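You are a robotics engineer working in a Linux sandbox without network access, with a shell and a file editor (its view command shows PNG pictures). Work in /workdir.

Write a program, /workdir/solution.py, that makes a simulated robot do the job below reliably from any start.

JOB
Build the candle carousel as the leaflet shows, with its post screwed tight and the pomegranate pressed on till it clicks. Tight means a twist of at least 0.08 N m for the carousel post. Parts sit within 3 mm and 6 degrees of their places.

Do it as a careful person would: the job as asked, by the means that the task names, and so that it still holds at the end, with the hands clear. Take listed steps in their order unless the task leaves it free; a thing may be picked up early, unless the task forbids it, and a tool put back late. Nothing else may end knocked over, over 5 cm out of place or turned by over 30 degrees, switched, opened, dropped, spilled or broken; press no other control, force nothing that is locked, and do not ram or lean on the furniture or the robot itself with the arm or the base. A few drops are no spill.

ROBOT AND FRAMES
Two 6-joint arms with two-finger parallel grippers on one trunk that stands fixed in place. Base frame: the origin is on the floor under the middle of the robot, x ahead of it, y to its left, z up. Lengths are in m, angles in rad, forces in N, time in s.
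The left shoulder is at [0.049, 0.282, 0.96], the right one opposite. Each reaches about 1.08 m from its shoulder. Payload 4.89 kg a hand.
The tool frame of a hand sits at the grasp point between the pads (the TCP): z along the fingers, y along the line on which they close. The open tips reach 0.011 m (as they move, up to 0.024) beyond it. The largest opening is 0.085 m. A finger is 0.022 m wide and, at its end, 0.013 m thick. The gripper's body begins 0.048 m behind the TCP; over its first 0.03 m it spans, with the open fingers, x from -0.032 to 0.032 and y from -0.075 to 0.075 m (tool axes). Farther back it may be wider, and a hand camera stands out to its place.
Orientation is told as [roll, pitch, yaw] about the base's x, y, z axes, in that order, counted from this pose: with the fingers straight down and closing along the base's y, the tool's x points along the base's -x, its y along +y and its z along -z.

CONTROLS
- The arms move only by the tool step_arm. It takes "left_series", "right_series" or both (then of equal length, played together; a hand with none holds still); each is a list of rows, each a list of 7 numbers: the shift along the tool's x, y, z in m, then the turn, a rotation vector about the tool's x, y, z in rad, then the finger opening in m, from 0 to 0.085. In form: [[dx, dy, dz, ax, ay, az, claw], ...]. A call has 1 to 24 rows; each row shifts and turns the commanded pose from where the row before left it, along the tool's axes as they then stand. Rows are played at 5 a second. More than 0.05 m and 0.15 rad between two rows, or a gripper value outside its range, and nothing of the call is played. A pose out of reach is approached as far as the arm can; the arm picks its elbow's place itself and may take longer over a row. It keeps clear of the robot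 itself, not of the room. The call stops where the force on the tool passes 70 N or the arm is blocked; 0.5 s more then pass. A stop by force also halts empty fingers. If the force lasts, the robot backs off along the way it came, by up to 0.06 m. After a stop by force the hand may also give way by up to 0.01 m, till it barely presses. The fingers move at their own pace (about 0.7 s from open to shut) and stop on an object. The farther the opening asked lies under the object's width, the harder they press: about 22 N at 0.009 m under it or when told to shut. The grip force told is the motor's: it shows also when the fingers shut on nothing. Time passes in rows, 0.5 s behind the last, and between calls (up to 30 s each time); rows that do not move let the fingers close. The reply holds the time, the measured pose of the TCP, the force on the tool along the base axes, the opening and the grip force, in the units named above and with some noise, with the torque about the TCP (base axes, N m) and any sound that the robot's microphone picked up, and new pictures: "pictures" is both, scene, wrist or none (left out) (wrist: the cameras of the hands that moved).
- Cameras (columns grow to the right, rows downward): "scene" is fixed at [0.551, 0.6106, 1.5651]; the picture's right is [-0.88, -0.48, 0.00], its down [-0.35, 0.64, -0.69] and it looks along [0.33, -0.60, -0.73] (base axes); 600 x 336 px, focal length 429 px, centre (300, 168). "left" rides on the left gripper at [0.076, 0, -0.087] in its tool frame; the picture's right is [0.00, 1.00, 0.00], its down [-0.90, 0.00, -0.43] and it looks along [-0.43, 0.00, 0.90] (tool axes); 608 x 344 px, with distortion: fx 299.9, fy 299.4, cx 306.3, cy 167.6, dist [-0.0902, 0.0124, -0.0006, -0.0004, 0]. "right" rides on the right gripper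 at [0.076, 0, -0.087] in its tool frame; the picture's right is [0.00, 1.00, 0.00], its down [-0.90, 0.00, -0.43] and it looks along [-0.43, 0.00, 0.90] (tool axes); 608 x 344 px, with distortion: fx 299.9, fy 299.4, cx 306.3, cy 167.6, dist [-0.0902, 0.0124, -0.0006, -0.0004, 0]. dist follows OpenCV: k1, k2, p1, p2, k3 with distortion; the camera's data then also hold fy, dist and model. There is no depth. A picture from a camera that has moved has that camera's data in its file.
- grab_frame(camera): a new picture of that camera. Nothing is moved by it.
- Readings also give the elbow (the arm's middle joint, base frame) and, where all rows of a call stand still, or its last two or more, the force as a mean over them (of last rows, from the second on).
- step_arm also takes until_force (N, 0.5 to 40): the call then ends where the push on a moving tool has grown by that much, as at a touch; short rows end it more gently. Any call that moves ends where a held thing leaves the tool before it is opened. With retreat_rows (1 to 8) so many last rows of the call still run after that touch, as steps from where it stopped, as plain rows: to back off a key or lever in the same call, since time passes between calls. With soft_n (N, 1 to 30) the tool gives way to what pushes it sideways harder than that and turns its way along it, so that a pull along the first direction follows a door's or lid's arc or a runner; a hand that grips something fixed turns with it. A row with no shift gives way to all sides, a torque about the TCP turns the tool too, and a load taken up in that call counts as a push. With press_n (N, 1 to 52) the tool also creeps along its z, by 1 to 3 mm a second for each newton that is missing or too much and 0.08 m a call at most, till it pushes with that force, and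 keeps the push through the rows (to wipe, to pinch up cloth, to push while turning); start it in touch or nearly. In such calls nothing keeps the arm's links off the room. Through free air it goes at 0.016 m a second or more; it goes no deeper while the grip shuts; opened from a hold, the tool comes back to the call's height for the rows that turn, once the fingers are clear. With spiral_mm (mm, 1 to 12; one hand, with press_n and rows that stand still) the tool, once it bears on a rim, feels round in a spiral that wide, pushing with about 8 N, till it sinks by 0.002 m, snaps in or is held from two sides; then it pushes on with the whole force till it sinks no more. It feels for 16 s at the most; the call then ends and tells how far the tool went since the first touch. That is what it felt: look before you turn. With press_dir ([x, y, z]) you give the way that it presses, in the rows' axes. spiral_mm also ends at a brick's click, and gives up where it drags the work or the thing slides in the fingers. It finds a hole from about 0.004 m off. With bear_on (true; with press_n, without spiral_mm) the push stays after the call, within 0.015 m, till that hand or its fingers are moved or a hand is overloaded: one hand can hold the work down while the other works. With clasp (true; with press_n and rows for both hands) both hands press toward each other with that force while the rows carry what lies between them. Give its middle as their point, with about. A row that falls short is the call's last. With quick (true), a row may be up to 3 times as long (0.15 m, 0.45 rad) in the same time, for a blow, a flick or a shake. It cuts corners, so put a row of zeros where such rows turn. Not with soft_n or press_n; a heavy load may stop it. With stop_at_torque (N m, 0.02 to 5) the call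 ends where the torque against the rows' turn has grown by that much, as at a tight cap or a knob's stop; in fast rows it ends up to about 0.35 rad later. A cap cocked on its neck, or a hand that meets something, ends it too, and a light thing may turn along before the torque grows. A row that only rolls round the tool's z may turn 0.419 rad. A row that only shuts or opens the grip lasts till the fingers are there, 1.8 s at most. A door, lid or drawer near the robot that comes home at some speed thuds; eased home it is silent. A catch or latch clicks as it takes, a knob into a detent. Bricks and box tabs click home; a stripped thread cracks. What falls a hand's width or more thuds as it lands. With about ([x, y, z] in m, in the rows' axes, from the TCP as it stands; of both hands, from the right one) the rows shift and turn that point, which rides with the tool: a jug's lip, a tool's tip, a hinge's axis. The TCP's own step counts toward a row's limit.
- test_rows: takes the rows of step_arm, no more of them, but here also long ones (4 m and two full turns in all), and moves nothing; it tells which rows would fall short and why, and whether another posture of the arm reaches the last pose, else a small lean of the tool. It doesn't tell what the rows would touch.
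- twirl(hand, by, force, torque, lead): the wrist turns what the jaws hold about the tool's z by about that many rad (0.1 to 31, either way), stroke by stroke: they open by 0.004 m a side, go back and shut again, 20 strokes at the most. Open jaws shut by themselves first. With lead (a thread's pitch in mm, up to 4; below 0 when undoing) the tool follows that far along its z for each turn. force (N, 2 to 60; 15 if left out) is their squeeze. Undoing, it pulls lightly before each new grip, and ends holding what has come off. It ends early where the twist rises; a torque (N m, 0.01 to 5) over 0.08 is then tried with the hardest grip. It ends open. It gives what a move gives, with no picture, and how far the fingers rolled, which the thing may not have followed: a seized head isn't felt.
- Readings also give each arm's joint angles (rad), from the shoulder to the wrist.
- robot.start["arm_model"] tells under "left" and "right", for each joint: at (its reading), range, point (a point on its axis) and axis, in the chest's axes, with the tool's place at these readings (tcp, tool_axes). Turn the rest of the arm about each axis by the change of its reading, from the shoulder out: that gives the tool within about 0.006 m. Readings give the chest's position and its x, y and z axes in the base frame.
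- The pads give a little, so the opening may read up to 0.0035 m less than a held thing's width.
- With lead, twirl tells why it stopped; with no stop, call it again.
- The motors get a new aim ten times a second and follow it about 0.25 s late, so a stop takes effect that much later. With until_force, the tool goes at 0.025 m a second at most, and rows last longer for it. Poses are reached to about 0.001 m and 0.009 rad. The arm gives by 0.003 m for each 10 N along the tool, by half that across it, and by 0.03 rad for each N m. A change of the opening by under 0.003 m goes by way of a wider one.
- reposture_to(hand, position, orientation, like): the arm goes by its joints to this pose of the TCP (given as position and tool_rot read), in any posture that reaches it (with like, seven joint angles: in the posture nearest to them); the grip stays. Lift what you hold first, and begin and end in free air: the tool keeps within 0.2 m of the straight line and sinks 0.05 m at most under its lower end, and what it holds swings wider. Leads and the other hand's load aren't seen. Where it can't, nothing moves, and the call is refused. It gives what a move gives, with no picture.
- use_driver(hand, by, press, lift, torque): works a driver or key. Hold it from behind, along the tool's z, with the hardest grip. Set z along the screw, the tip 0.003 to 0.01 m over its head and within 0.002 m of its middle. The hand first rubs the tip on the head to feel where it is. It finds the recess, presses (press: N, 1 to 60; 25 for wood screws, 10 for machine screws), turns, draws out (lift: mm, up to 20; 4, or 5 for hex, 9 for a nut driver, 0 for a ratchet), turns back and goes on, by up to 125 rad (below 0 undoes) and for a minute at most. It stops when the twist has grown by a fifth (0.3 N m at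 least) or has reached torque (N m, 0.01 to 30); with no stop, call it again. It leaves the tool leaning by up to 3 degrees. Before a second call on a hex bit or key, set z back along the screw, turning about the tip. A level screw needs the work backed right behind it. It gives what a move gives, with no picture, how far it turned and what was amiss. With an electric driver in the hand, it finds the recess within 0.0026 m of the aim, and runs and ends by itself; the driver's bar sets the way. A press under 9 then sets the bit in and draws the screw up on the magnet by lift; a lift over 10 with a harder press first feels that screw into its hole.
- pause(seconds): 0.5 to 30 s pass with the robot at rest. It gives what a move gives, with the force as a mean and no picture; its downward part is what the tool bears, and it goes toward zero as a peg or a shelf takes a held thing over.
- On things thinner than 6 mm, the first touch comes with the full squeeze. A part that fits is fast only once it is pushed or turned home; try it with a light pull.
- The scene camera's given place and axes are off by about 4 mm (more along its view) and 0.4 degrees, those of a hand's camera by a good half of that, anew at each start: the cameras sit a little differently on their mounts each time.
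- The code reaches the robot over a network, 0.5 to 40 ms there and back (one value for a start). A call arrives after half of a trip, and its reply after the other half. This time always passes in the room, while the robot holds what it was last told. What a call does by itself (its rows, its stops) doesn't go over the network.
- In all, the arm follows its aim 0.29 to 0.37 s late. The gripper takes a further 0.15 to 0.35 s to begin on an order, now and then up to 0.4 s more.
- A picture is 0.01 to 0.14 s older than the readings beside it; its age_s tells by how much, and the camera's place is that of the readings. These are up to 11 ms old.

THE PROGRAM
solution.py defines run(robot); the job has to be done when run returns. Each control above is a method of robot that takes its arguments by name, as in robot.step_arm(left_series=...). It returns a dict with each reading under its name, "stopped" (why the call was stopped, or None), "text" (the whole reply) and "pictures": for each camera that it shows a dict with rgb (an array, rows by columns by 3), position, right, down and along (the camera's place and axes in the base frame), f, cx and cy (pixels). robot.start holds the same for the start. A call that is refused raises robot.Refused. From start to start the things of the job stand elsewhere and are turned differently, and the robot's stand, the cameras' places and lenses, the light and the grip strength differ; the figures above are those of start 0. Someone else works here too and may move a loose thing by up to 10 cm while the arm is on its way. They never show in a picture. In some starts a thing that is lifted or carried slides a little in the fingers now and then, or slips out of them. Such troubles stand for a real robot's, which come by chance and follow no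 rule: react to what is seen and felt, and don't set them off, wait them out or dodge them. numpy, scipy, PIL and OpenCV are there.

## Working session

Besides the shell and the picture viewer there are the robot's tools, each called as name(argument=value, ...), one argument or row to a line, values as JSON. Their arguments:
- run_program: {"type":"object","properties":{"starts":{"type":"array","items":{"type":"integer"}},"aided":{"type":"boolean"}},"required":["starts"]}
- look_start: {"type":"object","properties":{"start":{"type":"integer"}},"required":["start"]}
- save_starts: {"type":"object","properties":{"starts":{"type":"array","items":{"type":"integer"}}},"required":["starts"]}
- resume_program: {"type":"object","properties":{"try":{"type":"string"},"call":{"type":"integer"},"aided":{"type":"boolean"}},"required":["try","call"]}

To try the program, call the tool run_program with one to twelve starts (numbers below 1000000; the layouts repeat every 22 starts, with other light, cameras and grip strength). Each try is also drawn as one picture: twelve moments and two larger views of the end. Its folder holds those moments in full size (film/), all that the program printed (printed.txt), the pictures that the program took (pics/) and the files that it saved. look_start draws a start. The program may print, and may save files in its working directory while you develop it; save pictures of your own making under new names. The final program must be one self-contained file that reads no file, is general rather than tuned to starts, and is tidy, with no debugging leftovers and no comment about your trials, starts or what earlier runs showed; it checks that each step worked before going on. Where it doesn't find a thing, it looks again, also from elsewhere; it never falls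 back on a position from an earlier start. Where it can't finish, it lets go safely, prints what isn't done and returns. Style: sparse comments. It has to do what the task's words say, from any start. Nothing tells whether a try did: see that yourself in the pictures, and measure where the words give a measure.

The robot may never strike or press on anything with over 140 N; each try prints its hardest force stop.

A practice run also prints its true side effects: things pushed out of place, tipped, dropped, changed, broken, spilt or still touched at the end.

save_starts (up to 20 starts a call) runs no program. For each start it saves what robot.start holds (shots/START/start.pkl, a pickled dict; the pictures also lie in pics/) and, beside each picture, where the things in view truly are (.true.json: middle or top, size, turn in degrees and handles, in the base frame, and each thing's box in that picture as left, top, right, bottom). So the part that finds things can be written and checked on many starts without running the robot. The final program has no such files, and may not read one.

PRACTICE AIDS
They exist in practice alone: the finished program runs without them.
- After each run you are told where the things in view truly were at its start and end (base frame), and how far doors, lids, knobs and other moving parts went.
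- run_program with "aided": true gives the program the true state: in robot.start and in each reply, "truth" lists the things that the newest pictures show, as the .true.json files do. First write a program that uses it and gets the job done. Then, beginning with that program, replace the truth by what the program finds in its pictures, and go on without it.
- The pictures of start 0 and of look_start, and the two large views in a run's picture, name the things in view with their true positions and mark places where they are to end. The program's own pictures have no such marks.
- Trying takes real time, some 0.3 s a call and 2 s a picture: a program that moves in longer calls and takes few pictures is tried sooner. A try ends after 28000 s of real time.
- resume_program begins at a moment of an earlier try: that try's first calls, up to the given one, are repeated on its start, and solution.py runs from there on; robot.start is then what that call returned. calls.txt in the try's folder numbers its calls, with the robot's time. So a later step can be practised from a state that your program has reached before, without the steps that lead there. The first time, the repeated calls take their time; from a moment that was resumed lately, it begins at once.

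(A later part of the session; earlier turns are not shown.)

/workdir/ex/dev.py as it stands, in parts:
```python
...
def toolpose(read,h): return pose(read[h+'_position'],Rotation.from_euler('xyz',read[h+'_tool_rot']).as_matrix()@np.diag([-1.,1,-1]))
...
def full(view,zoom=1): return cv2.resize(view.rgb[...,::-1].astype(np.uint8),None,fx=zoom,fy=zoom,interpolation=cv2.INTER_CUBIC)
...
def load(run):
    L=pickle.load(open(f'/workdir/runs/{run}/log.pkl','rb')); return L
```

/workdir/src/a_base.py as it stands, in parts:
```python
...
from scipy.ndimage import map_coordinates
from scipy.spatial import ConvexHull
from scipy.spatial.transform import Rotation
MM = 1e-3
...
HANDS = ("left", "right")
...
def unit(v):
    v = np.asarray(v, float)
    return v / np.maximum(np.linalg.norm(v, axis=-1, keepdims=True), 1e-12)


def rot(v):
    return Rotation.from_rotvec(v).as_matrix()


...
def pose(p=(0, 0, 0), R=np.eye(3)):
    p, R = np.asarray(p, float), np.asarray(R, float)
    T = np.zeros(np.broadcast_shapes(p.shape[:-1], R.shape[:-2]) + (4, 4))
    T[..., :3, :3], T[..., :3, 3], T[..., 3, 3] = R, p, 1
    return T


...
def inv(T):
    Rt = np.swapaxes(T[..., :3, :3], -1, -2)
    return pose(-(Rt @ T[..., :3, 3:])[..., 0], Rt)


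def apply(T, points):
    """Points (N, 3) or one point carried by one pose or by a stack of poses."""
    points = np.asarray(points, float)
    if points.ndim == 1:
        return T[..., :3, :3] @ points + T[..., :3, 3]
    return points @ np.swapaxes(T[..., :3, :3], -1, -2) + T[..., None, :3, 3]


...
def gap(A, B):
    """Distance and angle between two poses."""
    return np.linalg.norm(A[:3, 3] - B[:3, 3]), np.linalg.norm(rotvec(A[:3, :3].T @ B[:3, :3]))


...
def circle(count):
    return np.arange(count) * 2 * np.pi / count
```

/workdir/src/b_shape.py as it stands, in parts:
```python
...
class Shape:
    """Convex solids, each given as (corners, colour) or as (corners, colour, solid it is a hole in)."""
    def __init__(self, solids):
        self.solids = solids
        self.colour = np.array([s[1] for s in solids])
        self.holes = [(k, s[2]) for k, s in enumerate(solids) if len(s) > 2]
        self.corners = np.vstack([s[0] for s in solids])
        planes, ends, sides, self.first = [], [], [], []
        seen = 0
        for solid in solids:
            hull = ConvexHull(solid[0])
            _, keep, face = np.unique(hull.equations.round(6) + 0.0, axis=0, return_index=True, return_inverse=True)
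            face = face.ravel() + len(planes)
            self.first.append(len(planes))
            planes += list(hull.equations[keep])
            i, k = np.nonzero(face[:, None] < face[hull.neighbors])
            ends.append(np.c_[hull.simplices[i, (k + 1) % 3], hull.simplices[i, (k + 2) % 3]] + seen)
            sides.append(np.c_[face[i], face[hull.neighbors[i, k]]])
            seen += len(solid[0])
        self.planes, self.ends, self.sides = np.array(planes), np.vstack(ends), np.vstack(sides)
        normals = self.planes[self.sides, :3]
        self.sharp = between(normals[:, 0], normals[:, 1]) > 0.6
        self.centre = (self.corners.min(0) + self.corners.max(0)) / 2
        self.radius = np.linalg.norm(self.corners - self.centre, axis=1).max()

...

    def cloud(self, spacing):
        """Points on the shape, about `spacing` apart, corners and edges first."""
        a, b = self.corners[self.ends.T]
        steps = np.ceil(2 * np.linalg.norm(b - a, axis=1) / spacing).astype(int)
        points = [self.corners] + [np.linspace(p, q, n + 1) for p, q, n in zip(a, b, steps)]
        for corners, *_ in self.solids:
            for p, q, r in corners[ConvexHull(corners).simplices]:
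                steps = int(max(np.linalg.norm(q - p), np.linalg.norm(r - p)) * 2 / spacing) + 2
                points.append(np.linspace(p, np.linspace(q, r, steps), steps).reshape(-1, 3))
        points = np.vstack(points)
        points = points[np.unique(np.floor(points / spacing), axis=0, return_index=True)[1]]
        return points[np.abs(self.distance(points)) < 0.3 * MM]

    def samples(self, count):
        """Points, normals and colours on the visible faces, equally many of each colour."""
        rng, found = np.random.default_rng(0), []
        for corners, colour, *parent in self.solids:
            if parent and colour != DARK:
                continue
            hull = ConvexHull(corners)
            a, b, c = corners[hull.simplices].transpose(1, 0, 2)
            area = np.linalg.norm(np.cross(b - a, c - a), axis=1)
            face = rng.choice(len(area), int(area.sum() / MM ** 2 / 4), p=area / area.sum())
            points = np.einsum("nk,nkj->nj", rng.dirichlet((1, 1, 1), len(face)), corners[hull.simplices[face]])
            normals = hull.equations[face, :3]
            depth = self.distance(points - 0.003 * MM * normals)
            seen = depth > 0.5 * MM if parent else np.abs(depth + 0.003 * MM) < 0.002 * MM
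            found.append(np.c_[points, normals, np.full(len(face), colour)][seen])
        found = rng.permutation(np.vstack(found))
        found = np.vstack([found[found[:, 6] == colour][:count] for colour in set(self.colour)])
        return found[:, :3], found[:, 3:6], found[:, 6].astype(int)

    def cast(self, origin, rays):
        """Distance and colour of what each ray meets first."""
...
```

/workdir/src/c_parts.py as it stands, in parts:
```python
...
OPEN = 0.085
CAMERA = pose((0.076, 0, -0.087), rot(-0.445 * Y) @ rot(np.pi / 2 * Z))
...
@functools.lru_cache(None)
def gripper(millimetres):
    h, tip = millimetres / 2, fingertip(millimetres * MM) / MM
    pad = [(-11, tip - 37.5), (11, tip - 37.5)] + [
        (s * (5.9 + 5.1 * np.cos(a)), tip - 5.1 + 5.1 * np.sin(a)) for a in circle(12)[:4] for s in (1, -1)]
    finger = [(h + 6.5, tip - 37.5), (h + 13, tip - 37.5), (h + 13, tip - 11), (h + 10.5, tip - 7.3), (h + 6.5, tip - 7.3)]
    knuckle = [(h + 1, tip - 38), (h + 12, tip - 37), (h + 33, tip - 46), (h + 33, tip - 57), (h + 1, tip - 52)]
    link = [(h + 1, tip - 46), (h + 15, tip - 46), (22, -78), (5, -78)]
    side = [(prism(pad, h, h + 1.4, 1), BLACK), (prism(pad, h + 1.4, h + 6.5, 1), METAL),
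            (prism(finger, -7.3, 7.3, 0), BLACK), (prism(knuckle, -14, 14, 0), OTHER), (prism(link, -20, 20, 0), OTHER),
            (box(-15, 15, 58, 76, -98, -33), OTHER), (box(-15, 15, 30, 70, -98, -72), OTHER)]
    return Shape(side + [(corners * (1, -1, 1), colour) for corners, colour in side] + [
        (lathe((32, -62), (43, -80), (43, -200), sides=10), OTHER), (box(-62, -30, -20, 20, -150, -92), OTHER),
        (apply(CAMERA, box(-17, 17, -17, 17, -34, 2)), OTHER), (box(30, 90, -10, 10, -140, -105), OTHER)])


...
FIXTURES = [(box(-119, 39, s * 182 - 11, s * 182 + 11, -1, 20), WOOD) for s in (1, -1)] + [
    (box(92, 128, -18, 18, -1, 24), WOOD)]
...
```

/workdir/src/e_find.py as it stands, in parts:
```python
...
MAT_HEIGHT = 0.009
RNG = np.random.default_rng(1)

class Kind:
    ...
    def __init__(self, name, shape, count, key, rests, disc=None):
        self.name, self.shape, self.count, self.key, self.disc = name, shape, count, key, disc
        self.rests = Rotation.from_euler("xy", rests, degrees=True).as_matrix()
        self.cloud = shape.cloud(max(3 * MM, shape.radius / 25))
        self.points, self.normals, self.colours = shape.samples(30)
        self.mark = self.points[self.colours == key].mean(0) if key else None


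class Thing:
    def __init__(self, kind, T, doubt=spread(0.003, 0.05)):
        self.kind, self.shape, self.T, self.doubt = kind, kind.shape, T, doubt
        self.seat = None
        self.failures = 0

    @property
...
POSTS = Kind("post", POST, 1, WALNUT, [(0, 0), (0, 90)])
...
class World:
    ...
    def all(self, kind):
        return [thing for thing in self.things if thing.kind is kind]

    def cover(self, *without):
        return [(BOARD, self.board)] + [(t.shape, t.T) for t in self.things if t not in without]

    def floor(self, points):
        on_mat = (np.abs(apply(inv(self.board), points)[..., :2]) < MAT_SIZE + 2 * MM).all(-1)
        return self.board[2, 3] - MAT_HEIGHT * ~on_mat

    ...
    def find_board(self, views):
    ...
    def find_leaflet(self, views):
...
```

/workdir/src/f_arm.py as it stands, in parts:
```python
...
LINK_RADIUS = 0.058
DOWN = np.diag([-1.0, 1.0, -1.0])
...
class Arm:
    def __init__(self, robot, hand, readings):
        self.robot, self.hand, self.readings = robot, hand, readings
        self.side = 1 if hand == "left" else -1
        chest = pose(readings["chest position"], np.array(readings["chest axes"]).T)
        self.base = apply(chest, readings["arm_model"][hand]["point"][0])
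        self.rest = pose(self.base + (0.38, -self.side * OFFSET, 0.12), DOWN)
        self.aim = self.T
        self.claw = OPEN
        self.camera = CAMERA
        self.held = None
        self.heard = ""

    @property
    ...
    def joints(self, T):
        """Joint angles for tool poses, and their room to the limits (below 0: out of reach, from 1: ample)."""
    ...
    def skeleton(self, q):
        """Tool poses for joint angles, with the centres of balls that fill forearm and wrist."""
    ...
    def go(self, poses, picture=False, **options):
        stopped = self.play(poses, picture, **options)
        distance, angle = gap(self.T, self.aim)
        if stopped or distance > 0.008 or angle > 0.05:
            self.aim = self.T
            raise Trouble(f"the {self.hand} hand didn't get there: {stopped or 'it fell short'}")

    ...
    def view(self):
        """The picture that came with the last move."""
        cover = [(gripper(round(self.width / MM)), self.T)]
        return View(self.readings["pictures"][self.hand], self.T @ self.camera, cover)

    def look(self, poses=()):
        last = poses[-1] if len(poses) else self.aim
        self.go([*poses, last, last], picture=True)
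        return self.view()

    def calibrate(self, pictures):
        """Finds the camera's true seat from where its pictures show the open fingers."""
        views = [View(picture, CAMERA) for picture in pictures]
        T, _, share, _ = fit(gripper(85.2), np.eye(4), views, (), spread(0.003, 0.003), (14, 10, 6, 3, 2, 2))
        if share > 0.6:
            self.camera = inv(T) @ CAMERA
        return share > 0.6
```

```bash
cd /workdir; python3 - <<'E'
s=open('src/b_shape.py').read()
s=s.replace("seen = depth > 0.5 * MM if parent","seen = depth > 0.005 * MM if parent")
s=s.replace('''    def cloud(self, spacing):''','''    def clearance(self, T, points, cap):
        """The least distance of the points from the shape at each of a stack of poses, up to `cap`."""
        least = np.full(len(T), cap)
        centres = apply(T, self.centre)
        reach = self.radius + cap
        points = points[((points > centres.min(0) - reach) & (points < centres.max(0) + reach)).all(1)]
        local = apply(inv(T).astype(np.float32), points)
        index, which = np.nonzero(np.abs(local - self.centre).__le__(self.half + cap).all(-1))
        local = local[index, which]
        for (corners, colour, *parent), planes in zip(self.solids, np.split(self.planes, self.first[1:])):
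            near = ((local > corners.min(0) - cap) & (local < corners.max(0) + cap)).all(1)
            if near.any() and not parent:
                np.minimum.at(least, index[near], (local[near] @ planes[:, :3].T + planes[:, 3]).max(1))
        return least

    def cloud(self, spacing):''').replace("np.abs(local - self.centre).__le__(self.half + cap).all(-1)","(np.abs(local - self.centre) < self.half + cap).all(-1)")
s=s.replace("        self.radius = np","        self.half = self.corners.max(0) - self.centre\n        self.radius = np")
open('src/b_shape.py','w').write(s)
s=open('src/c_parts.py').read()
s=s.replace("def gripper(millimetres):","def gripper(millimetres, corner=0.1):").replace("(s * (5.9 + 5.1 * np.cos(a)), tip - 5.1 + 5.1 * np.sin(a))","(s * (11 - corner + corner * np.cos(a)), tip - corner + corner * np.sin(a))")
open('src/c_parts.py','w').write(s)
s=open('src/f_arm.py').read()
s=s.replace("gripper(85.2)","gripper(85.2, 5.1)")
open('src/f_arm.py','w').write(s)
s=open('src/e_find.py').read()
s=s.replace("shape.radius / 25","shape.radius / 18")
open('src/e_find.py','w').write(s)
E
sed -i 's/gripper(85.2)/gripper(85.2,5.1)/' ex/dev.py
cat > src/g_plan.py <<'E'
# ---------------------------------------------------------------- planning

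HOVER = 0.055


def raised(T, height):
    return pose(np.multiply.outer(height, Z)) @ T


def backed(T, distance):
    return T @ pose(np.multiply.outer(distance, -Z))


class Space:
    """The room round one arm as it is now, with some things left out."""

    def __init__(self, world, arm, other, without=()):
        self.world, self.arm = world, arm
        clouds = [apply(t.T, t.kind.cloud) for t in world.things if t not in without and t.held is None]
        self.points = np.vstack([apply(world.board, FIXTURE_CLOUD), *clouds])
        self.tree = cKDTree(self.points)
        T, balls = other.skeleton(other.joints(other.T if other.busy else other.rest)[0])
        self.other = np.vstack([balls, apply(T, np.outer((0, -0.08, -0.16), Z))])

    def room_gap(self, points):
        local = apply(inv(self.world.board), points)
        walls = np.minimum(BACK_WALL - local[..., 0], local[..., 1] - SIDE_WALL)
        return np.minimum(points[..., 2] - self.world.floor(points), walls).min(-1)

    def clearance(self, T, claw, load=None, cap=0.02):
        """Free distance round hand, arm and load at each pose; below 0 where it touches or can't reach."""
        q, room = self.arm.joints(T)
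        least = np.full(len(T), -1.0)
        T, q = T[room > 0], q[room > 0]
        if len(T):
            hand, balls = gripper(round(claw / MM)), self.arm.skeleton(q)[1]
            gaps = [hand.clearance(T, self.points, cap), self.room_gap(apply(T, hand.corners)),
                    self.tree.query(balls, distance_upper_bound=0.1)[0].min(1) - LINK_RADIUS - 0.005,
                    self.room_gap(balls) - LINK_RADIUS]
            own = np.concatenate([balls, apply(T, np.outer((0, -0.08, -0.16), Z))], 1)
            gaps.append(np.linalg.norm(own[:, :, None] - self.other, axis=-1).min((1, 2)) - 0.19)
            if load:
                shape, inside = load
                gaps += [shape.clearance(T @ inside, self.points, cap), self.room_gap(apply(T @ inside, shape.corners))]
            least[room > 0] = np.min(gaps, axis=0)
        return least

    def leg(self, a, b, fine=1):
        """Poses along the straight way between two sets of joint angles."""
        T = self.arm.skeleton(np.linspace(a, b, 9))[0]
        steps = np.array([gap(A, B) for A, B in zip(T, T[1:])]) / (0.046, 0.14)
        return self.arm.skeleton(np.linspace(a, b, fine * (int(8 * steps.max()) + 1) + 1))[0][1:]

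    def route(self, goal, claw, load=None):
        """Rows of poses from the arm's aim to the goal that keep clear of everything, or None."""
        ends = np.array([self.arm.aim, goal])
        slack = self.clearance(ends, claw, load)
        inward = unit((self.arm.base - ends[:, :3, 3]) * (1, 1, 0))
        ways = []
        for T, direction in zip(ends, inward):
            shifts = [up * Z + back * direction for up in (0.04, 0.09, 0.15, 0.22, 0.29) for back in (0, 0.07, 0.16)
                      if T[2, 3] + up < 1.14]
            vias = pose(np.reshape(shifts, (-1, 3))) @ T
            vias = vias[self.clearance(vias, claw, load) > 0.019] if len(vias) else vias
            ways.append([[], *[[q] for q in self.arm.joints(vias)[0]]])
        first, last = self.arm.joints(ends)[0]
        middles = [[]] + [[np.r_[(first[0] + last[0]) / 2, shoulder, elbow, 0, 0, (first[5] + last[5]) / 2]]
                          for shoulder, elbow in ((0.25, 1.55), (-0.2, 1.9))]
        chains = [np.array([first, *a, *m, *b, last]) for a in ways[0] for b in ways[1] for m in middles]
        pace = np.array([16, 16, 12, 7, 7, 7])
        known = {}

        def free(a, b):
            key = a.tobytes() + b.tobytes()
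            if key not in known:
                T = self.leg(a, b, 3)
                away = np.linalg.norm(T[:, None, :3, 3] - ends[:, :3, 3], axis=-1)
                need = np.minimum((np.minimum(slack, 0.8 * slack) - 0.001 + 0.25 * away).min(1), 0.018)
                known[key] = all((self.clearance(T[k::3], claw, load) > need[k::3]).all() for k in (2, 0, 1))
            return known[key]

        for chain in sorted(chains, key=lambda c: (np.linalg.norm(np.diff(c, axis=0) * pace, axis=1) + 1).sum()):
            if all(free(a, b) for a, b in zip(chain, chain[1:])):
                legs = [self.leg(a, b) for a, b in zip(chain, chain[1:])]
                return [T for leg in legs for T in (*leg, leg[-1])][:-1]
        return None

    def viewpoints(self, point, distance, cover):
        """Tool poses from which the hand's camera has a clear sight of a point, handiest first."""
        R = np.array([rot(yaw * Z) @ DOWN @ rot(pitch * Y) for yaw in circle(12) for pitch in (0.3, 0, -0.3)])
        sight = R @ CAMERA[:3, :3] @ unit((0, -0.2, 1))
        T = pose(point - distance * sight - R @ CAMERA[:3, 3], R)
        q, room = self.arm.joints(T)
        cost = np.abs(q - self.arm.joints(self.arm.aim)[0]).max(1) + 3 * (1 + sight[:, 2]) - np.minimum(room, 1)
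        for k in np.argsort(cost):
            eye = point - distance * sight[k]
            if self.clearance(T[k:k + 1], self.arm.claw)[0] > 0.019 and not any(
                    shape.cast(apply(inv(P), eye), sight[k:k + 1] @ P[:3, :3])[0] < distance - 0.04 for shape, P in cover):
                yield T[k]

E
python3 - <<'E'
s=open('/workdir/src/a_base.py').read()
s=s.replace("import ConvexHull","import ConvexHull, cKDTree")
open('/workdir/src/a_base.py','w').write(s)
s=open('/workdir/src/e_find.py').read()
s=s.replace("RNG = np","BACK_WALL, SIDE_WALL = 0.4, -0.6\nFIXTURE_CLOUD = Shape(FIXTURES).cloud(4 * MM)\nRNG = np").replace("        self.seat = None\n","        self.seat = None\n        self.held = None\n")
open('/workdir/src/e_find.py','w').write(s)
s=open('/workdir/src/f_arm.py').read()
s=s.replace("        self.held = None\n","        self.held = None\n        self.busy = True\n")
open('/workdir/src/f_arm.py','w').write(s)
E
cat > ex/s1.py <<'E'
import pickle
def run(robot):
    R=dict(robot.start); A=[Arm(robot,h,R) for h in HANDS]; log=[]
    def keep(a): log.append(dict(cam=a.hand,pic=R['pictures'][a.hand],read={k:v for k,v in R.items() if k not in('pictures','text')}))
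    for a in A: a.calibrate([R['pictures'][a.hand]]); keep(a)
    V=[a.view() for a in A]; W=World(); W.find_board(V); W.find_leaflet(V)
    W.things+=[Thing(POSTS,W.board@pose((0.11,0,0)))]
    for a,o in (A[::-1],A):
        S=Space(W,a,o)
        for f,l in ((-0.07,0.3),(0.15,0.31),(0.15,0.1),(-0.07,0.1)):
            p=apply(W.board,(f,l*a.side,0))
            for T in S.viewpoints(p,0.36,W.cover()):
                r=S.route(T,OPEN)
                if r: break
            else: print('no view',a.hand,f,l); continue
            a.look(r); keep(a)
        a.go(S.route(a.rest,OPEN)); a.busy=False
    pickle.dump(log,open('log.pkl','wb'))
E
cat > ex/fake.py <<'E'
class Fake:
    class Refused(Exception): pass
    def __init__(s,n):
        s.start=pickle.load(open(f'/workdir/shots/{n}/start.pkl','rb')); s.T={h:toolpose(s.start,h) for h in HANDS}; s.t=0; s.w={h:0.085 for h in HANDS}
    def step_arm(s,left_series=None,right_series=None,**k):
        o=dict(stopped=None,text='',pictures=s.start['pictures'])
        for h,rows in (('left',left_series),('right',right_series)):
            for r in rows or []:
                assert np.linalg.norm(r[:3])<=0.05 and np.linalg.norm(r[3:6])<=0.15,r
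                s.T[h]=s.T[h]@pose(r[:3],rot(r[3:6])); s.t+=0.2
            o[h+'_position']=list(s.T[h][:3,3]); o[h+'_tool_rot']=list(Rotation.from_matrix(s.T[h][:3,:3]@DOWN).as_euler('xyz'))
            if rows: print(h,len(rows),s.T[h][:3,3],np.round(o[h+'_tool_rot'],2))
        s.t+=0.5; return o
E
cat > ex/t.py <<'E'
exec(open('/workdir/ex/dev.py').read()); exec(open('ex/fake.py').read()); exec(open('ex/s1.py').read())
os.chdir('/tmp')
for n in (0,21,4):
    t0=time.time(); f=Fake(n); run(f); print(f.t,time.time()-t0)
E
python3 ex/t.py
```

```text
right 6 [ 0.753 -0.32   0.999] [ 0.  0. -0.]
right 6 [ 0.896 -0.33   0.984] [-0.  -0.3  0. ]
right 7 [ 0.897 -0.12   0.984] [-0.  -0.3  0. ]
right 6 [ 0.753 -0.12   0.999] [0. 0. 0.]
right 9 [ 0.44  -0.286  1.08 ] [0. 0. 0.]
left 7 [0.754 0.28  0.999] [0. 0. 0.]
left 6 [0.897 0.29  0.984] [-0.  -0.3  0. ]
left 7 [0.897 0.08  0.984] [ 0.  -0.3 -0. ]
left 6 [0.754 0.08  0.999] [0. 0. 0.]
left 10 [0.44  0.286 1.08 ] [0. 0. 0.]
18.999999999999975 3.7980446815490723
right 9 [ 0.819 -0.322  0.984] [-0.  -0.3  0. ]
no view right 0.15 0.31
right 8 [ 0.845 -0.069  0.984] [-0.   -0.3   0.52]
right 6 [ 0.756 -0.186  1.   ] [0.   0.   0.52]
right 8 [ 0.44  -0.286  1.08 ] [0. 0. 0.]
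left 5 [0.472 0.103 1.   ] [0. 0. 0.]
left 7 [0.622 0.259 1.   ] [0.   0.   0.52]
left 7 [0.692 0.117 0.984] [ 0.  -0.3 -0. ]
left 7 [ 0.615 -0.033  1.   ] [ 0.    0.   -0.52]
left 10 [0.44  0.286 1.08 ] [-0.  0.  0.]
17.899999999999977 3.6820108890533447
right 8 [ 0.704 -0.37   1.   ] [0. 0. 0.]
right 6 [ 0.847 -0.379  0.985] [-0.  -0.3 -0. ]
right 7 [ 0.847 -0.169  0.985] [ 0.  -0.3  0. ]
right 6 [ 0.704 -0.17   1.   ] [0. 0. 0.]
right 8 [ 0.44  -0.286  1.08 ] [0. 0. 0.]
left 7 [0.703 0.23  1.   ] [0. 0. 0.]
left 6 [0.846 0.241 0.985] [-0.  -0.3  0. ]
left 6 [0.858 0.075 0.985] [ 0.   -0.3  -0.52]
left 6 [0.705 0.037 1.   ] [ 0.    0.   -0.52]
left 10 [0.44  0.286 1.08 ] [-0.  0. -0.]
18.999999999999975 3.6048593521118164
```

```bash
cd /workdir; sed -i 's/for pitch in (0.3, 0, -0.3)\]/for pitch in (0.3, 0, -0.3, -0.6)]/' src/g_plan.py; cat src/[a-g]_*.py ex/s1.py > solution.py
```

```text
(no output)
```

run_program(
  starts=[0,2,7,9,13,15,16,21],
)

```text
start 0: the program ran to its end; ended at 25 s after 10 calls; force stops 0; side effects: none; picture: runs/012_start0/film.png
truly, at the start (base frame, m): red tealight middle [0.936, 0.156, 0.751], turned 103.0 degrees; red tealight middle [0.881, 0.261, 0.751], turned 13.0 degrees; red tealight middle [0.883, -0.153, 0.751], turned 9.0 degrees; red tealight middle [0.843, -0.327, 0.751], turned 16.0 degrees; slotted wooden hub middle [0.908, 0.068, 0.748], turned 21.0 degrees; melon vane middle [0.708, 0.122, 0.748], turned -76.0 degrees; melon vane middle [0.748, 0.231, 0.748], turned -46.0 degrees; melon vane middle [1.035, 0.288, 0.739], turned 114.0 degrees; melon vane middle [0.967, -0.292, 0.743], turned 172.0 degrees; melon vane middle [0.743, -0.346, 0.748], turned 21.0 degrees; melon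 vane middle [0.965, -0.212, 0.743], turned 169.0 degrees; carousel post middle [0.945, -0.02, 0.817], turned 0.0 degrees; pomegranate finial middle [0.801, 0.099, 0.765], turned -85.0 degrees
truly, at the end (base frame, m): red tealight middle [0.936, 0.156, 0.751], turned 103.0 degrees; red tealight middle [0.881, 0.261, 0.751], turned 13.0 degrees; red tealight middle [0.883, -0.153, 0.751], turned 9.0 degrees; red tealight middle [0.843, -0.327, 0.751], turned 16.0 degrees; slotted wooden hub middle [0.908, 0.068, 0.748], turned 21.0 degrees; melon vane middle [0.708, 0.122, 0.748], turned -76.0 degrees; melon vane middle [0.748, 0.231, 0.748], turned -46.0 degrees; melon vane middle [1.035, 0.288, 0.739], turned 114.0 degrees; melon vane middle [0.967, -0.292, 0.743], turned 172.0 degrees; melon vane middle [0.743, -0.346, 0.748], turned 21.0 degrees; melon vane middle [0.965, -0.212, 0.743], turned 169.0 degrees; carousel post middle [0.945, -0.02, 0.817], turned 0.0 degrees; pomegranate finial middle [0.801, 0.099, 0.765], turned -85.0 degrees

start 2: the program ran to its end; ended at 23 s after 10 calls; force stops 0; side effects: none; picture: runs/012_start2/film.png
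truly, at the start (base frame, m): red tealight middle [0.881, 0.095, 0.751], turned -161.0 degrees; red tealight middle [0.761, -0.085, 0.751], turned 165.0 degrees; red tealight middle [0.919, -0.161, 0.751], turned 174.0 degrees; red tealight middle [0.807, -0.301, 0.751], turned 175.0 degrees; slotted wooden hub middle [0.774, 0.347, 0.748], turned -52.0 degrees; melon vane middle [0.612, 0.17, 0.741], turned 65.0 degrees; melon vane middle [0.954, 0.353, 0.744], turned -41.0 degrees; melon vane middle [0.732, 0.158, 0.748], turned 11.0 degrees; melon vane middle [0.729, -0.277, 0.748], turned 92.0 degrees; melon vane middle [0.679, -0.184, 0.748], turned -29.0 degrees; melon vane middle [0.894, -0.068, 0.748], turned 163.0 degrees; carousel post middle [0.895, 0.03, 0.817], turned 0.0 degrees; pomegranate finial middle [0.648, -0.076, 0.765], turned 73.0 degrees; marble carousel foot middle [0.73, 0.03, 0.753], turned -90.0 degrees; carousel board middle [0.785, 0.03, 0.746], turned -90.0 degrees
truly, at the end (base frame, m): red tealight middle [0.881, 0.095, 0.751], turned -161.0 degrees; red tealight middle [0.761, -0.085, 0.751], turned 165.0 degrees; red tealight middle [0.919, -0.161, 0.751], turned 174.0 degrees; red tealight middle [0.807, -0.301, 0.751], turned 175.0 degrees; slotted wooden hub middle [0.774, 0.347, 0.748], turned -52.0 degrees; melon vane middle [0.612, 0.17, 0.741], turned 65.0 degrees; melon vane middle [0.954, 0.353, 0.744], turned -41.0 degrees; melon vane middle [0.732, 0.158, 0.748], turned 11.0 degrees; melon vane middle [0.729, -0.277, 0.748], turned 92.0 degrees; melon vane middle [0.679, -0.184, 0.748], turned -29.0 degrees; melon vane middle [0.894, -0.068, 0.748], turned 163.0 degrees; carousel post middle [0.895, 0.03,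 0.817], turned 0.0 degrees; pomegranate finial middle [0.648, -0.076, 0.765], turned 73.0 degrees

start 7: the program ran to its end; ended at 24 s after 10 calls; force stops 0; side effects: none; picture: runs/012_start7/film.png
truly, at the start (base frame, m): red tealight middle [0.903, 0.334, 0.751], turned 79.0 degrees; red tealight middle [0.714, 0.152, 0.751], turned 143.0 degrees; red tealight middle [0.771, -0.093, 0.751], turned 84.0 degrees; red tealight middle [1.007, -0.232, 0.742], turned -99.0 degrees; slotted wooden hub middle [0.863, 0.09, 0.748], turned -155.0 degrees; melon vane middle [0.818, 0.337, 0.748], turned -176.0 degrees; melon vane middle [0.611, 0.255, 0.747], turned 97.0 degrees; melon vane middle [0.866, 0.238, 0.748], turned -132.0 degrees; melon vane middle [0.657, -0.22, 0.743], turned -6.0 degrees; melon vane middle [0.906, -0.071, 0.748], turned -153.0 degrees; melon vane middle [0.81, -0.186, 0.759], turned -90.0 degrees; carousel post middle [0.895, 0.03, 0.817], turned 0.0 degrees; pomegranate finial middle [0.851, -0.307, 0.765], turned -114.0 degrees; marble carousel foot middle [0.73, 0.03, 0.753], turned -90.0 degrees; carousel board middle [0.785, 0.03, 0.746], turned -90.0 degrees
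truly, at the end (base frame, m): red tealight middle [0.903, 0.334, 0.751], turned 79.0 degrees; red tealight middle [0.714, 0.152, 0.751], turned 143.0 degrees; red tealight middle [0.771, -0.093, 0.751], turned 84.0 degrees; red tealight middle [1.007, -0.232, 0.742], turned -99.0 degrees; slotted wooden hub middle [0.863, 0.09, 0.748], turned -155.0 degrees; melon vane middle [0.818, 0.337, 0.748], turned -176.0 degrees; melon vane middle [0.611, 0.255, 0.747], turned 97.0 degrees; melon vane middle [0.866, 0.238, 0.748], turned -132.0 degrees; melon vane middle [0.657, -0.22, 0.743], turned -6.0 degrees; melon vane middle [0.906, -0.071, 0.748], turned -153.0 degrees; melon vane middle [0.81, -0.186, 0.759], turned -90.0 degrees; carousel post middle [0.895, 0.03, 0.817], turned 0.0 degrees; pomegranate finial middle [0.851, -0.307, 0.765], turned -114.0 degrees

start 9: the program ran to its end; ended at 24 s after 10 calls; force stops 0; side effects: none; picture: runs/012_start9/film.png
truly, at the start (base frame, m): red tealight middle [0.824, 0.259, 0.751], turned -14.0 degrees; red tealight middle [0.986, 0.298, 0.742], turned 67.0 degrees; red tealight middle [0.69, -0.206, 0.751], turned -22.0 degrees; red tealight middle [0.852, -0.104, 0.751], turned -124.0 degrees; slotted wooden hub middle [0.913, 0.36, 0.748], turned -174.0 degrees; melon vane middle [0.646, 0.26, 0.745], turned 142.0 degrees; melon vane middle [0.921, 0.2, 0.748], turned 86.0 degrees; melon vane middle [0.801, 0.37, 0.746], turned 27.0 degrees; melon vane middle [0.684, -0.105, 0.748], turned 136.0 degrees; melon vane middle [0.848, -0.32, 0.749], turned -175.0 degrees; melon vane middle [0.825, -0.2, 0.754], turned 77.0 degrees; carousel post middle [0.895, 0.03, 0.817],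 turned 0.0 degrees; pomegranate finial middle [0.769, 0.162, 0.765], turned -138.0 degrees; marble carousel foot middle [0.73, 0.03, 0.753], turned -90.0 degrees; carousel board middle [0.785, 0.03, 0.746], turned -90.0 degrees
truly, at the end (base frame, m): red tealight middle [0.824, 0.259, 0.751], turned -14.0 degrees; red tealight middle [0.986, 0.298, 0.742], turned 67.0 degrees; red tealight middle [0.69, -0.206, 0.751], turned -22.0 degrees; red tealight middle [0.852, -0.104, 0.751], turned -124.0 degrees; slotted wooden hub middle [0.913, 0.36, 0.748], turned -174.0 degrees; melon vane middle [0.646, 0.26, 0.745], turned 142.0 degrees; melon vane middle [0.921, 0.2, 0.748], turned 86.0 degrees; melon vane middle [0.801, 0.37, 0.746], turned 27.0 degrees; melon vane middle [0.684, -0.105, 0.748], turned 136.0 degrees; melon vane middle [0.848, -0.32, 0.749], turned -175.0 degrees; melon vane middle [0.825, -0.2, 0.754], turned 77.0 degrees; carousel post middle [0.895, 0.03, 0.817], turned 0.0 degrees; pomegranate finial middle [0.769, 0.162, 0.765], turned -138.0 degrees

start 13: the program ran to its end; ended at 24 s after 10 calls; force stops 0; side effects: none; picture: runs/012_start13/film.png
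truly, at the start (base frame, m): red tealight middle [0.667, 0.174, 0.751], turned -3.0 degrees; red tealight middle [0.931, 0.387, 0.749], turned 98.0 degrees; red tealight middle [0.982, -0.278, 0.742], turned 91.0 degrees; red tealight middle [0.931, -0.189, 0.751], turned -115.0 degrees; slotted wooden hub middle [0.865, -0.061, 0.748], turned 125.0 degrees; melon vane middle [0.742, 0.267, 0.748], turned 177.0 degrees; melon vane middle [0.741, 0.343, 0.748], turned 2.0 degrees; melon vane middle [0.92, 0.109, 0.748], turned 106.0 degrees; melon vane middle [0.704, -0.102, 0.748], turned 9.0 degrees; melon vane middle [0.752, -0.279, 0.748], turned 2.0 degrees; melon vane middle [0.852, -0.281, 0.748], turned 169.0 degrees; carousel post middle [0.895, 0.03, 0.817], turned 0.0 degrees; pomegranate finial middle [0.618, -0.162, 0.756], turned -134.0 degrees; marble carousel foot middle [0.73, 0.03, 0.753], turned -90.0 degrees; carousel board middle [0.785, 0.03, 0.746], turned -90.0 degrees
truly, at the end (base frame, m): red tealight middle [0.667, 0.174, 0.751], turned -3.0 degrees; red tealight middle [0.931, 0.387, 0.749], turned 98.0 degrees; red tealight middle [0.982, -0.278, 0.742], turned 91.0 degrees; red tealight middle [0.931, -0.189, 0.751], turned -115.0 degrees; slotted wooden hub middle [0.865, -0.061, 0.748], turned 125.0 degrees; melon vane middle [0.742, 0.267, 0.748], turned 177.0 degrees; melon vane middle [0.741, 0.343, 0.748], turned 2.0 degrees; melon vane middle [0.92, 0.109, 0.748], turned 106.0 degrees; melon vane middle [0.704, -0.102, 0.748], turned 9.0 degrees; melon vane middle [0.752, -0.279, 0.748], turned 2.0 degrees; melon vane middle [0.852, -0.281, 0.748], turned 169.0 degrees; carousel post middle [0.895, 0.03, 0.817], turned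 0.0 degrees; pomegranate finial middle [0.618, -0.162, 0.756], turned -134.0 degrees

start 15: the program ran to its end; ended at 25 s after 10 calls; force stops 0; side effects: none; picture: runs/012_start15/film.png
truly, at the start (base frame, m): red tealight middle [0.765, 0.21, 0.751], turned -50.0 degrees; red tealight middle [0.691, 0.274, 0.751], turned -51.0 degrees; red tealight middle [0.959, -0.266, 0.751], turned -141.0 degrees; red tealight middle [0.965, -0.349, 0.751], turned -8.0 degrees; slotted wooden hub middle [1.033, 0.317, 0.739], turned 141.0 degrees; melon vane middle [0.68, 0.156, 0.743], turned -71.0 degrees; melon vane middle [0.826, 0.324, 0.744], turned 96.0 degrees; melon vane middle [0.918, 0.156, 0.748], turned -172.0 degrees; melon vane middle [0.724, -0.273, 0.748], turned 88.0 degrees; melon vane middle [0.795, -0.236, 0.759], turned -90.0 degrees; melon vane middle [0.86, -0.236, 0.759], turned -90.0 degrees; carousel post middle [0.945, -0.02, 0.817], turned 0.0 degrees; pomegranate finial middle [0.828, -0.343, 0.765], turned 139.0 degrees; marble carousel foot middle [0.78, -0.02, 0.753], turned -90.0 degrees; carousel board middle [0.835, -0.02, 0.746], turned -90.0 degrees
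truly, at the end (base frame, m): red tealight middle [0.765, 0.21, 0.751], turned -50.0 degrees; red tealight middle [0.691, 0.274, 0.751], turned -51.0 degrees; red tealight middle [0.959, -0.266, 0.751], turned -141.0 degrees; red tealight middle [0.965, -0.349, 0.751], turned -8.0 degrees; slotted wooden hub middle [1.033, 0.317, 0.739], turned 141.0 degrees; melon vane middle [0.68, 0.156, 0.743], turned -71.0 degrees; melon vane middle [0.826, 0.324, 0.744], turned 96.0 degrees; melon vane middle [0.918, 0.156, 0.748], turned -172.0 degrees; melon vane middle [0.724, -0.273, 0.748], turned 88.0 degrees; melon vane middle [0.795, -0.236, 0.759], turned -90.0 degrees; melon vane middle [0.86, -0.236, 0.759], turned -90.0 degrees; carousel post middle [0.945, -0.02, 0.817], turned 0.0 degrees; pomegranate finial middle [0.828, -0.343, 0.765], turned 139.0 degrees

start 16: the program ran to its end; ended at 24 s after 10 calls; force stops 0; side effects: none; picture: runs/012_start16/film.png
truly, at the start (base frame, m): red tealight middle [0.953, 0.28, 0.747], turned -109.0 degrees; red tealight middle [0.9, -0.121, 0.751], turned 64.0 degrees; red tealight middle [0.899, -0.413, 0.751], turned 13.0 degrees; red tealight middle [0.876, -0.189, 0.751], turned -8.0 degrees; slotted wooden hub middle [0.893, 0.016, 0.748], turned -81.0 degrees; melon vane middle [0.767, 0.238, 0.748], turned -5.0 degrees; melon vane middle [0.885, 0.23, 0.748], turned -86.0 degrees; melon vane middle [0.72, 0.081, 0.754], turned 5.0 degrees; melon vane middle [0.633, -0.354, 0.743], turned 49.0 degrees; melon vane middle [0.77, -0.399, 0.743], turned 48.0 degrees; melon vane middle [0.694, -0.191, 0.748], turned 3.0 degrees; carousel post middle [0.895, -0.07, 0.817], turned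 0.0 degrees; pomegranate finial middle [1.038, -0.352, 0.756], turned 47.0 degrees; marble carousel foot middle [0.73, -0.07, 0.753], turned -90.0 degrees; carousel board middle [0.785, -0.07, 0.746], turned -90.0 degrees
truly, at the end (base frame, m): red tealight middle [0.953, 0.28, 0.747], turned -109.0 degrees; red tealight middle [0.9, -0.121, 0.751], turned 64.0 degrees; red tealight middle [0.899, -0.413, 0.751], turned 13.0 degrees; red tealight middle [0.876, -0.189, 0.751], turned -8.0 degrees; slotted wooden hub middle [0.893, 0.016, 0.748], turned -81.0 degrees; melon vane middle [0.767, 0.238, 0.748], turned -5.0 degrees; melon vane middle [0.885, 0.23, 0.748], turned -86.0 degrees; melon vane middle [0.72, 0.081, 0.754], turned 5.0 degrees; melon vane middle [0.633, -0.354, 0.743], turned 49.0 degrees; melon vane middle [0.77, -0.399, 0.743], turned 48.0 degrees; melon vane middle [0.694, -0.191, 0.748], turned 3.0 degrees; carousel post middle [0.895, -0.07, 0.817], turned 0.0 degrees; pomegranate finial middle [1.038, -0.352, 0.756], turned 47.0 degrees

start 21: the program ran to its end; ended at 25 s after 10 calls; force stops 0; side effects: none; picture: runs/012_start21/film.png
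truly, at the start (base frame, m): red tealight middle [0.562, 0.262, 0.748], turned -12.0 degrees; red tealight middle [0.549, -0.078, 0.751], turned 125.0 degrees; red tealight middle [0.918, -0.101, 0.751], turned 128.0 degrees; red tealight middle [0.858, -0.058, 0.751], turned -152.0 degrees; slotted wooden hub middle [0.695, 0.315, 0.739], turned -131.0 degrees; melon vane middle [0.47, 0.119, 0.748], turned -82.0 degrees; melon vane middle [0.565, 0.065, 0.759], turned 135.0 degrees; melon vane middle [0.611, 0.111, 0.759], turned 135.0 degrees; melon vane middle [0.977, -0.25, 0.748], turned -133.0 degrees; melon vane middle [0.85, -0.309, 0.748], turned -12.0 degrees; melon vane middle [0.916, -0.196, 0.759], turned -45.0 degrees; carousel post middle [0.824, 0.018, 0.817], turned 45.0 degrees; pomegranate finial middle [0.794, -0.021, 0.765], turned -178.0 degrees; marble carousel foot middle [0.707, -0.099, 0.753], turned -45.0 degrees; carousel board middle [0.746, -0.06, 0.746], turned -45.0 degrees
truly, at the end (base frame, m): red tealight middle [0.562, 0.262, 0.748], turned -12.0 degrees; red tealight middle [0.549, -0.078, 0.751], turned 125.0 degrees; red tealight middle [0.918, -0.101, 0.751], turned 128.0 degrees; red tealight middle [0.858, -0.058, 0.751], turned -152.0 degrees; slotted wooden hub middle [0.695, 0.315, 0.739], turned -131.0 degrees; melon vane middle [0.47, 0.119, 0.748], turned -82.0 degrees; melon vane middle [0.565, 0.065, 0.759], turned 135.0 degrees; melon vane middle [0.611, 0.111, 0.759], turned 135.0 degrees; melon vane middle [0.977, -0.25, 0.748], turned -133.0 degrees; melon vane middle [0.85, -0.309, 0.748], turned -12.0 degrees; melon vane middle [0.916, -0.196, 0.759], turned -45.0 degrees; carousel post middle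 [0.824, 0.018, 0.817], turned 45.0 degrees; pomegranate finial middle [0.794, -0.021, 0.765], turned -178.0 degrees
```

```bash
cd /workdir; ls runs
```

```text
002_start5
004_start0
005_start5
006_start1
006_start27
006_start5
007_start27
008_start27
009_start27
010_start27
011_start27
012_start0
012_start13
012_start15
012_start16
012_start2
012_start21
012_start7
012_start9
```

```bash
cd /workdir; ls -la . src ex runs; wc -l src/*.py ex/*.py
```

```text
.:
total 3348
drwxr-xr-x  9 agent agent    4096 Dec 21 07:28 .
drwxr-xr-x 22 root  root     4096 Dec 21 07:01 ..
drwx------  3 agent agent    4096 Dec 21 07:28 .config
drwxr-xr-x  2 agent agent    4096 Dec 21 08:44 ex
-rw-r--r--  1 agent agent     704 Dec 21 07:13 mont.py
drwxr-xr-x  2 agent agent    4096 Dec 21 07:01 pics
drwxr-xr-x 21 agent agent    4096 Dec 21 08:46 runs
drwxr-xr-x 26 agent agent    4096 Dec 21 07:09 shots
-rw-r--r--  1 agent agent   46349 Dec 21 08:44 solution.py
drwxr-xr-x  2 agent agent    4096 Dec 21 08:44 src
drwxr-xr-x  3 agent agent    4096 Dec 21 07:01 start0
-rw-r--r--  1 agent agent    3188 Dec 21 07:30 top.txt
-rw-r--r--  1 agent agent     782 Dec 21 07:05 truth.py
-rw-r--r--  1 agent agent 1840031 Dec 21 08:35 v.png
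-rw-r--r--  1 agent agent 1484138 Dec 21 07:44 v2.png

ex:
total 124
drwxr-xr-x 2 agent agent 4096 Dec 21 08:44 .
drwxr-xr-x 9 agent agent 4096 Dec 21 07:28 ..
-rw-r--r-- 1 agent agent 2464 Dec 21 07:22 ba.py
-rw-r--r-- 1 agent agent 2164 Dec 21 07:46 ba2.py
-rw-r--r-- 1 agent agent 2025 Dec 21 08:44 dev.py
-rw-r--r-- 1 agent agent 1391 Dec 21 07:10 e1.py
-rw-r--r-- 1 agent agent 2501 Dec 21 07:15 e2.py
-rw-r--r-- 1 agent agent 1235 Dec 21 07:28 e3.py
-rw-r--r-- 1 agent agent 1471 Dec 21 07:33 e4.py
-rw-r--r-- 1 agent agent 2108 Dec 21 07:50 e5.py
-rw-r--r-- 1 agent agent 1308 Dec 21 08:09 e6.py
-rw-r--r-- 1 agent agent 1986 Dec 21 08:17 e7.py
-rw-r--r-- 1 agent agent  839 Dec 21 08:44 fake.py
-rw-r--r-- 1 agent agent  658 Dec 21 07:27 g1.pkl
-rw-r--r-- 1 agent agent 1539 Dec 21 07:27 g1.py
-rw-r--r-- 1 agent agent 1450 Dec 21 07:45 g2.py
-rw-r--r-- 1 agent agent 1946 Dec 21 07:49 g3.py
-rw-r--r-- 1 agent agent 2572 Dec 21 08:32 g4.py
-rw-r--r-- 1 agent agent 2133 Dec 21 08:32 g5.py
-rw-r--r-- 1 agent agent 2711 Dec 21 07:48 geom.py
-rw-r--r-- 1 agent agent 3295 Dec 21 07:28 lib.py
-rw-r--r-- 1 agent agent  784 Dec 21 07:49 models.py
-rw-r--r-- 1 agent agent 1041 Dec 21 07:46 mounts.pkl
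-rw-r--r-- 1 agent agent 7802 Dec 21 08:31 padT.pkl
-rw-r--r-- 1 agent agent 7956 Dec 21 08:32 padT2.pkl
-rw-r--r-- 1 agent agent 7964 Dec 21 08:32 padT3.pkl
-rw-r--r-- 1 agent agent  880 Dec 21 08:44 s1.py
-rw-r--r-- 1 agent agent  205 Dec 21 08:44 t.py

runs:
total 84
drwxr-xr-x 21 agent agent 4096 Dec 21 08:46 .
drwxr-xr-x  9 agent agent 4096 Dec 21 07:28 ..
drwxr-xr-x  3 agent agent 4096 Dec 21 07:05 002_start5
drwxr-xr-x  4 agent agent 4096 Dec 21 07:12 004_start0
drwxr-xr-x  4 agent agent 4096 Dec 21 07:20 005_start5
drwxr-xr-x  4 agent agent 4096 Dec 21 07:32 006_start1
drwxr-xr-x  4 agent agent 4096 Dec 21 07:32 006_start27
drwxr-xr-x  4 agent agent 4096 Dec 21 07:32 006_start5
drwxr-xr-x  4 agent agent 4096 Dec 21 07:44 007_start27
drwxr-xr-x  4 agent agent 4096 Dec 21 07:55 008_start27
drwxr-xr-x  4 agent agent 4096 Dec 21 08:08 009_start27
drwxr-xr-x  4 agent agent 4096 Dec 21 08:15 010_start27
drwxr-xr-x  4 agent agent 4096 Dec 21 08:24 011_start27
drwxr-xr-x  4 agent agent 4096 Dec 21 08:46 012_start0
drwxr-xr-x  4 agent agent 4096 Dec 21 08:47 012_start13
drwxr-xr-x  4 agent agent 4096 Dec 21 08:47 012_start15
drwxr-xr-x  4 agent agent 4096 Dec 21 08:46 012_start16
drwxr-xr-x  4 agent agent 4096 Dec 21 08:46 012_start2
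drwxr-xr-x  4 agent agent 4096 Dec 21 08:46 012_start21
drwxr-xr-x  4 agent agent 4096 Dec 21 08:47 012_start7
drwxr-xr-x  4 agent agent 4096 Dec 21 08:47 012_start9

src:
total 64
drwxr-xr-x 2 agent agent  4096 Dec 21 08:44 .
drwxr-xr-x 9 agent agent  4096 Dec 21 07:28 ..
-rw-r--r-- 1 agent agent  2129 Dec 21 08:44 a_base.py
-rw-r--r-- 1 agent agent  7117 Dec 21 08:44 b_shape.py
-rw-r--r-- 1 agent agent  3637 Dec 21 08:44 c_parts.py
-rw-r--r-- 1 agent agent  9503 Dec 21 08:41 d_vision.py
-rw-r--r-- 1 agent agent 10923 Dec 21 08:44 e_find.py
-rw-r--r-- 1 agent agent  6843 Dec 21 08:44 f_arm.py
-rw-r--r-- 1 agent agent  5317 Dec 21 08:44 g_plan.py
   80 src/a_base.py
  132 src/b_shape.py
   56 src/c_parts.py
  196 src/d_vision.py
  215 src/e_find.py
  150 src/f_arm.py
  100 src/g_plan.py
   48 ex/ba.py
   33 ex/ba2.py
   31 ex/dev.py
   27 ex/e1.py
   43 ex/e2.py
   22 ex/e3.py
   23 ex/e4.py
   31 ex/e5.py
   23 ex/e6.py
   34 ex/e7.py
   13 ex/fake.py
   24 ex/g1.py
   29 ex/g2.py
   20 ex/g3.py
   39 ex/g4.py
   31 ex/g5.py
   45 ex/geom.py
   62 ex/lib.py
   14 ex/models.py
   18 ex/s1.py
    4 ex/t.py
 1543 total
```

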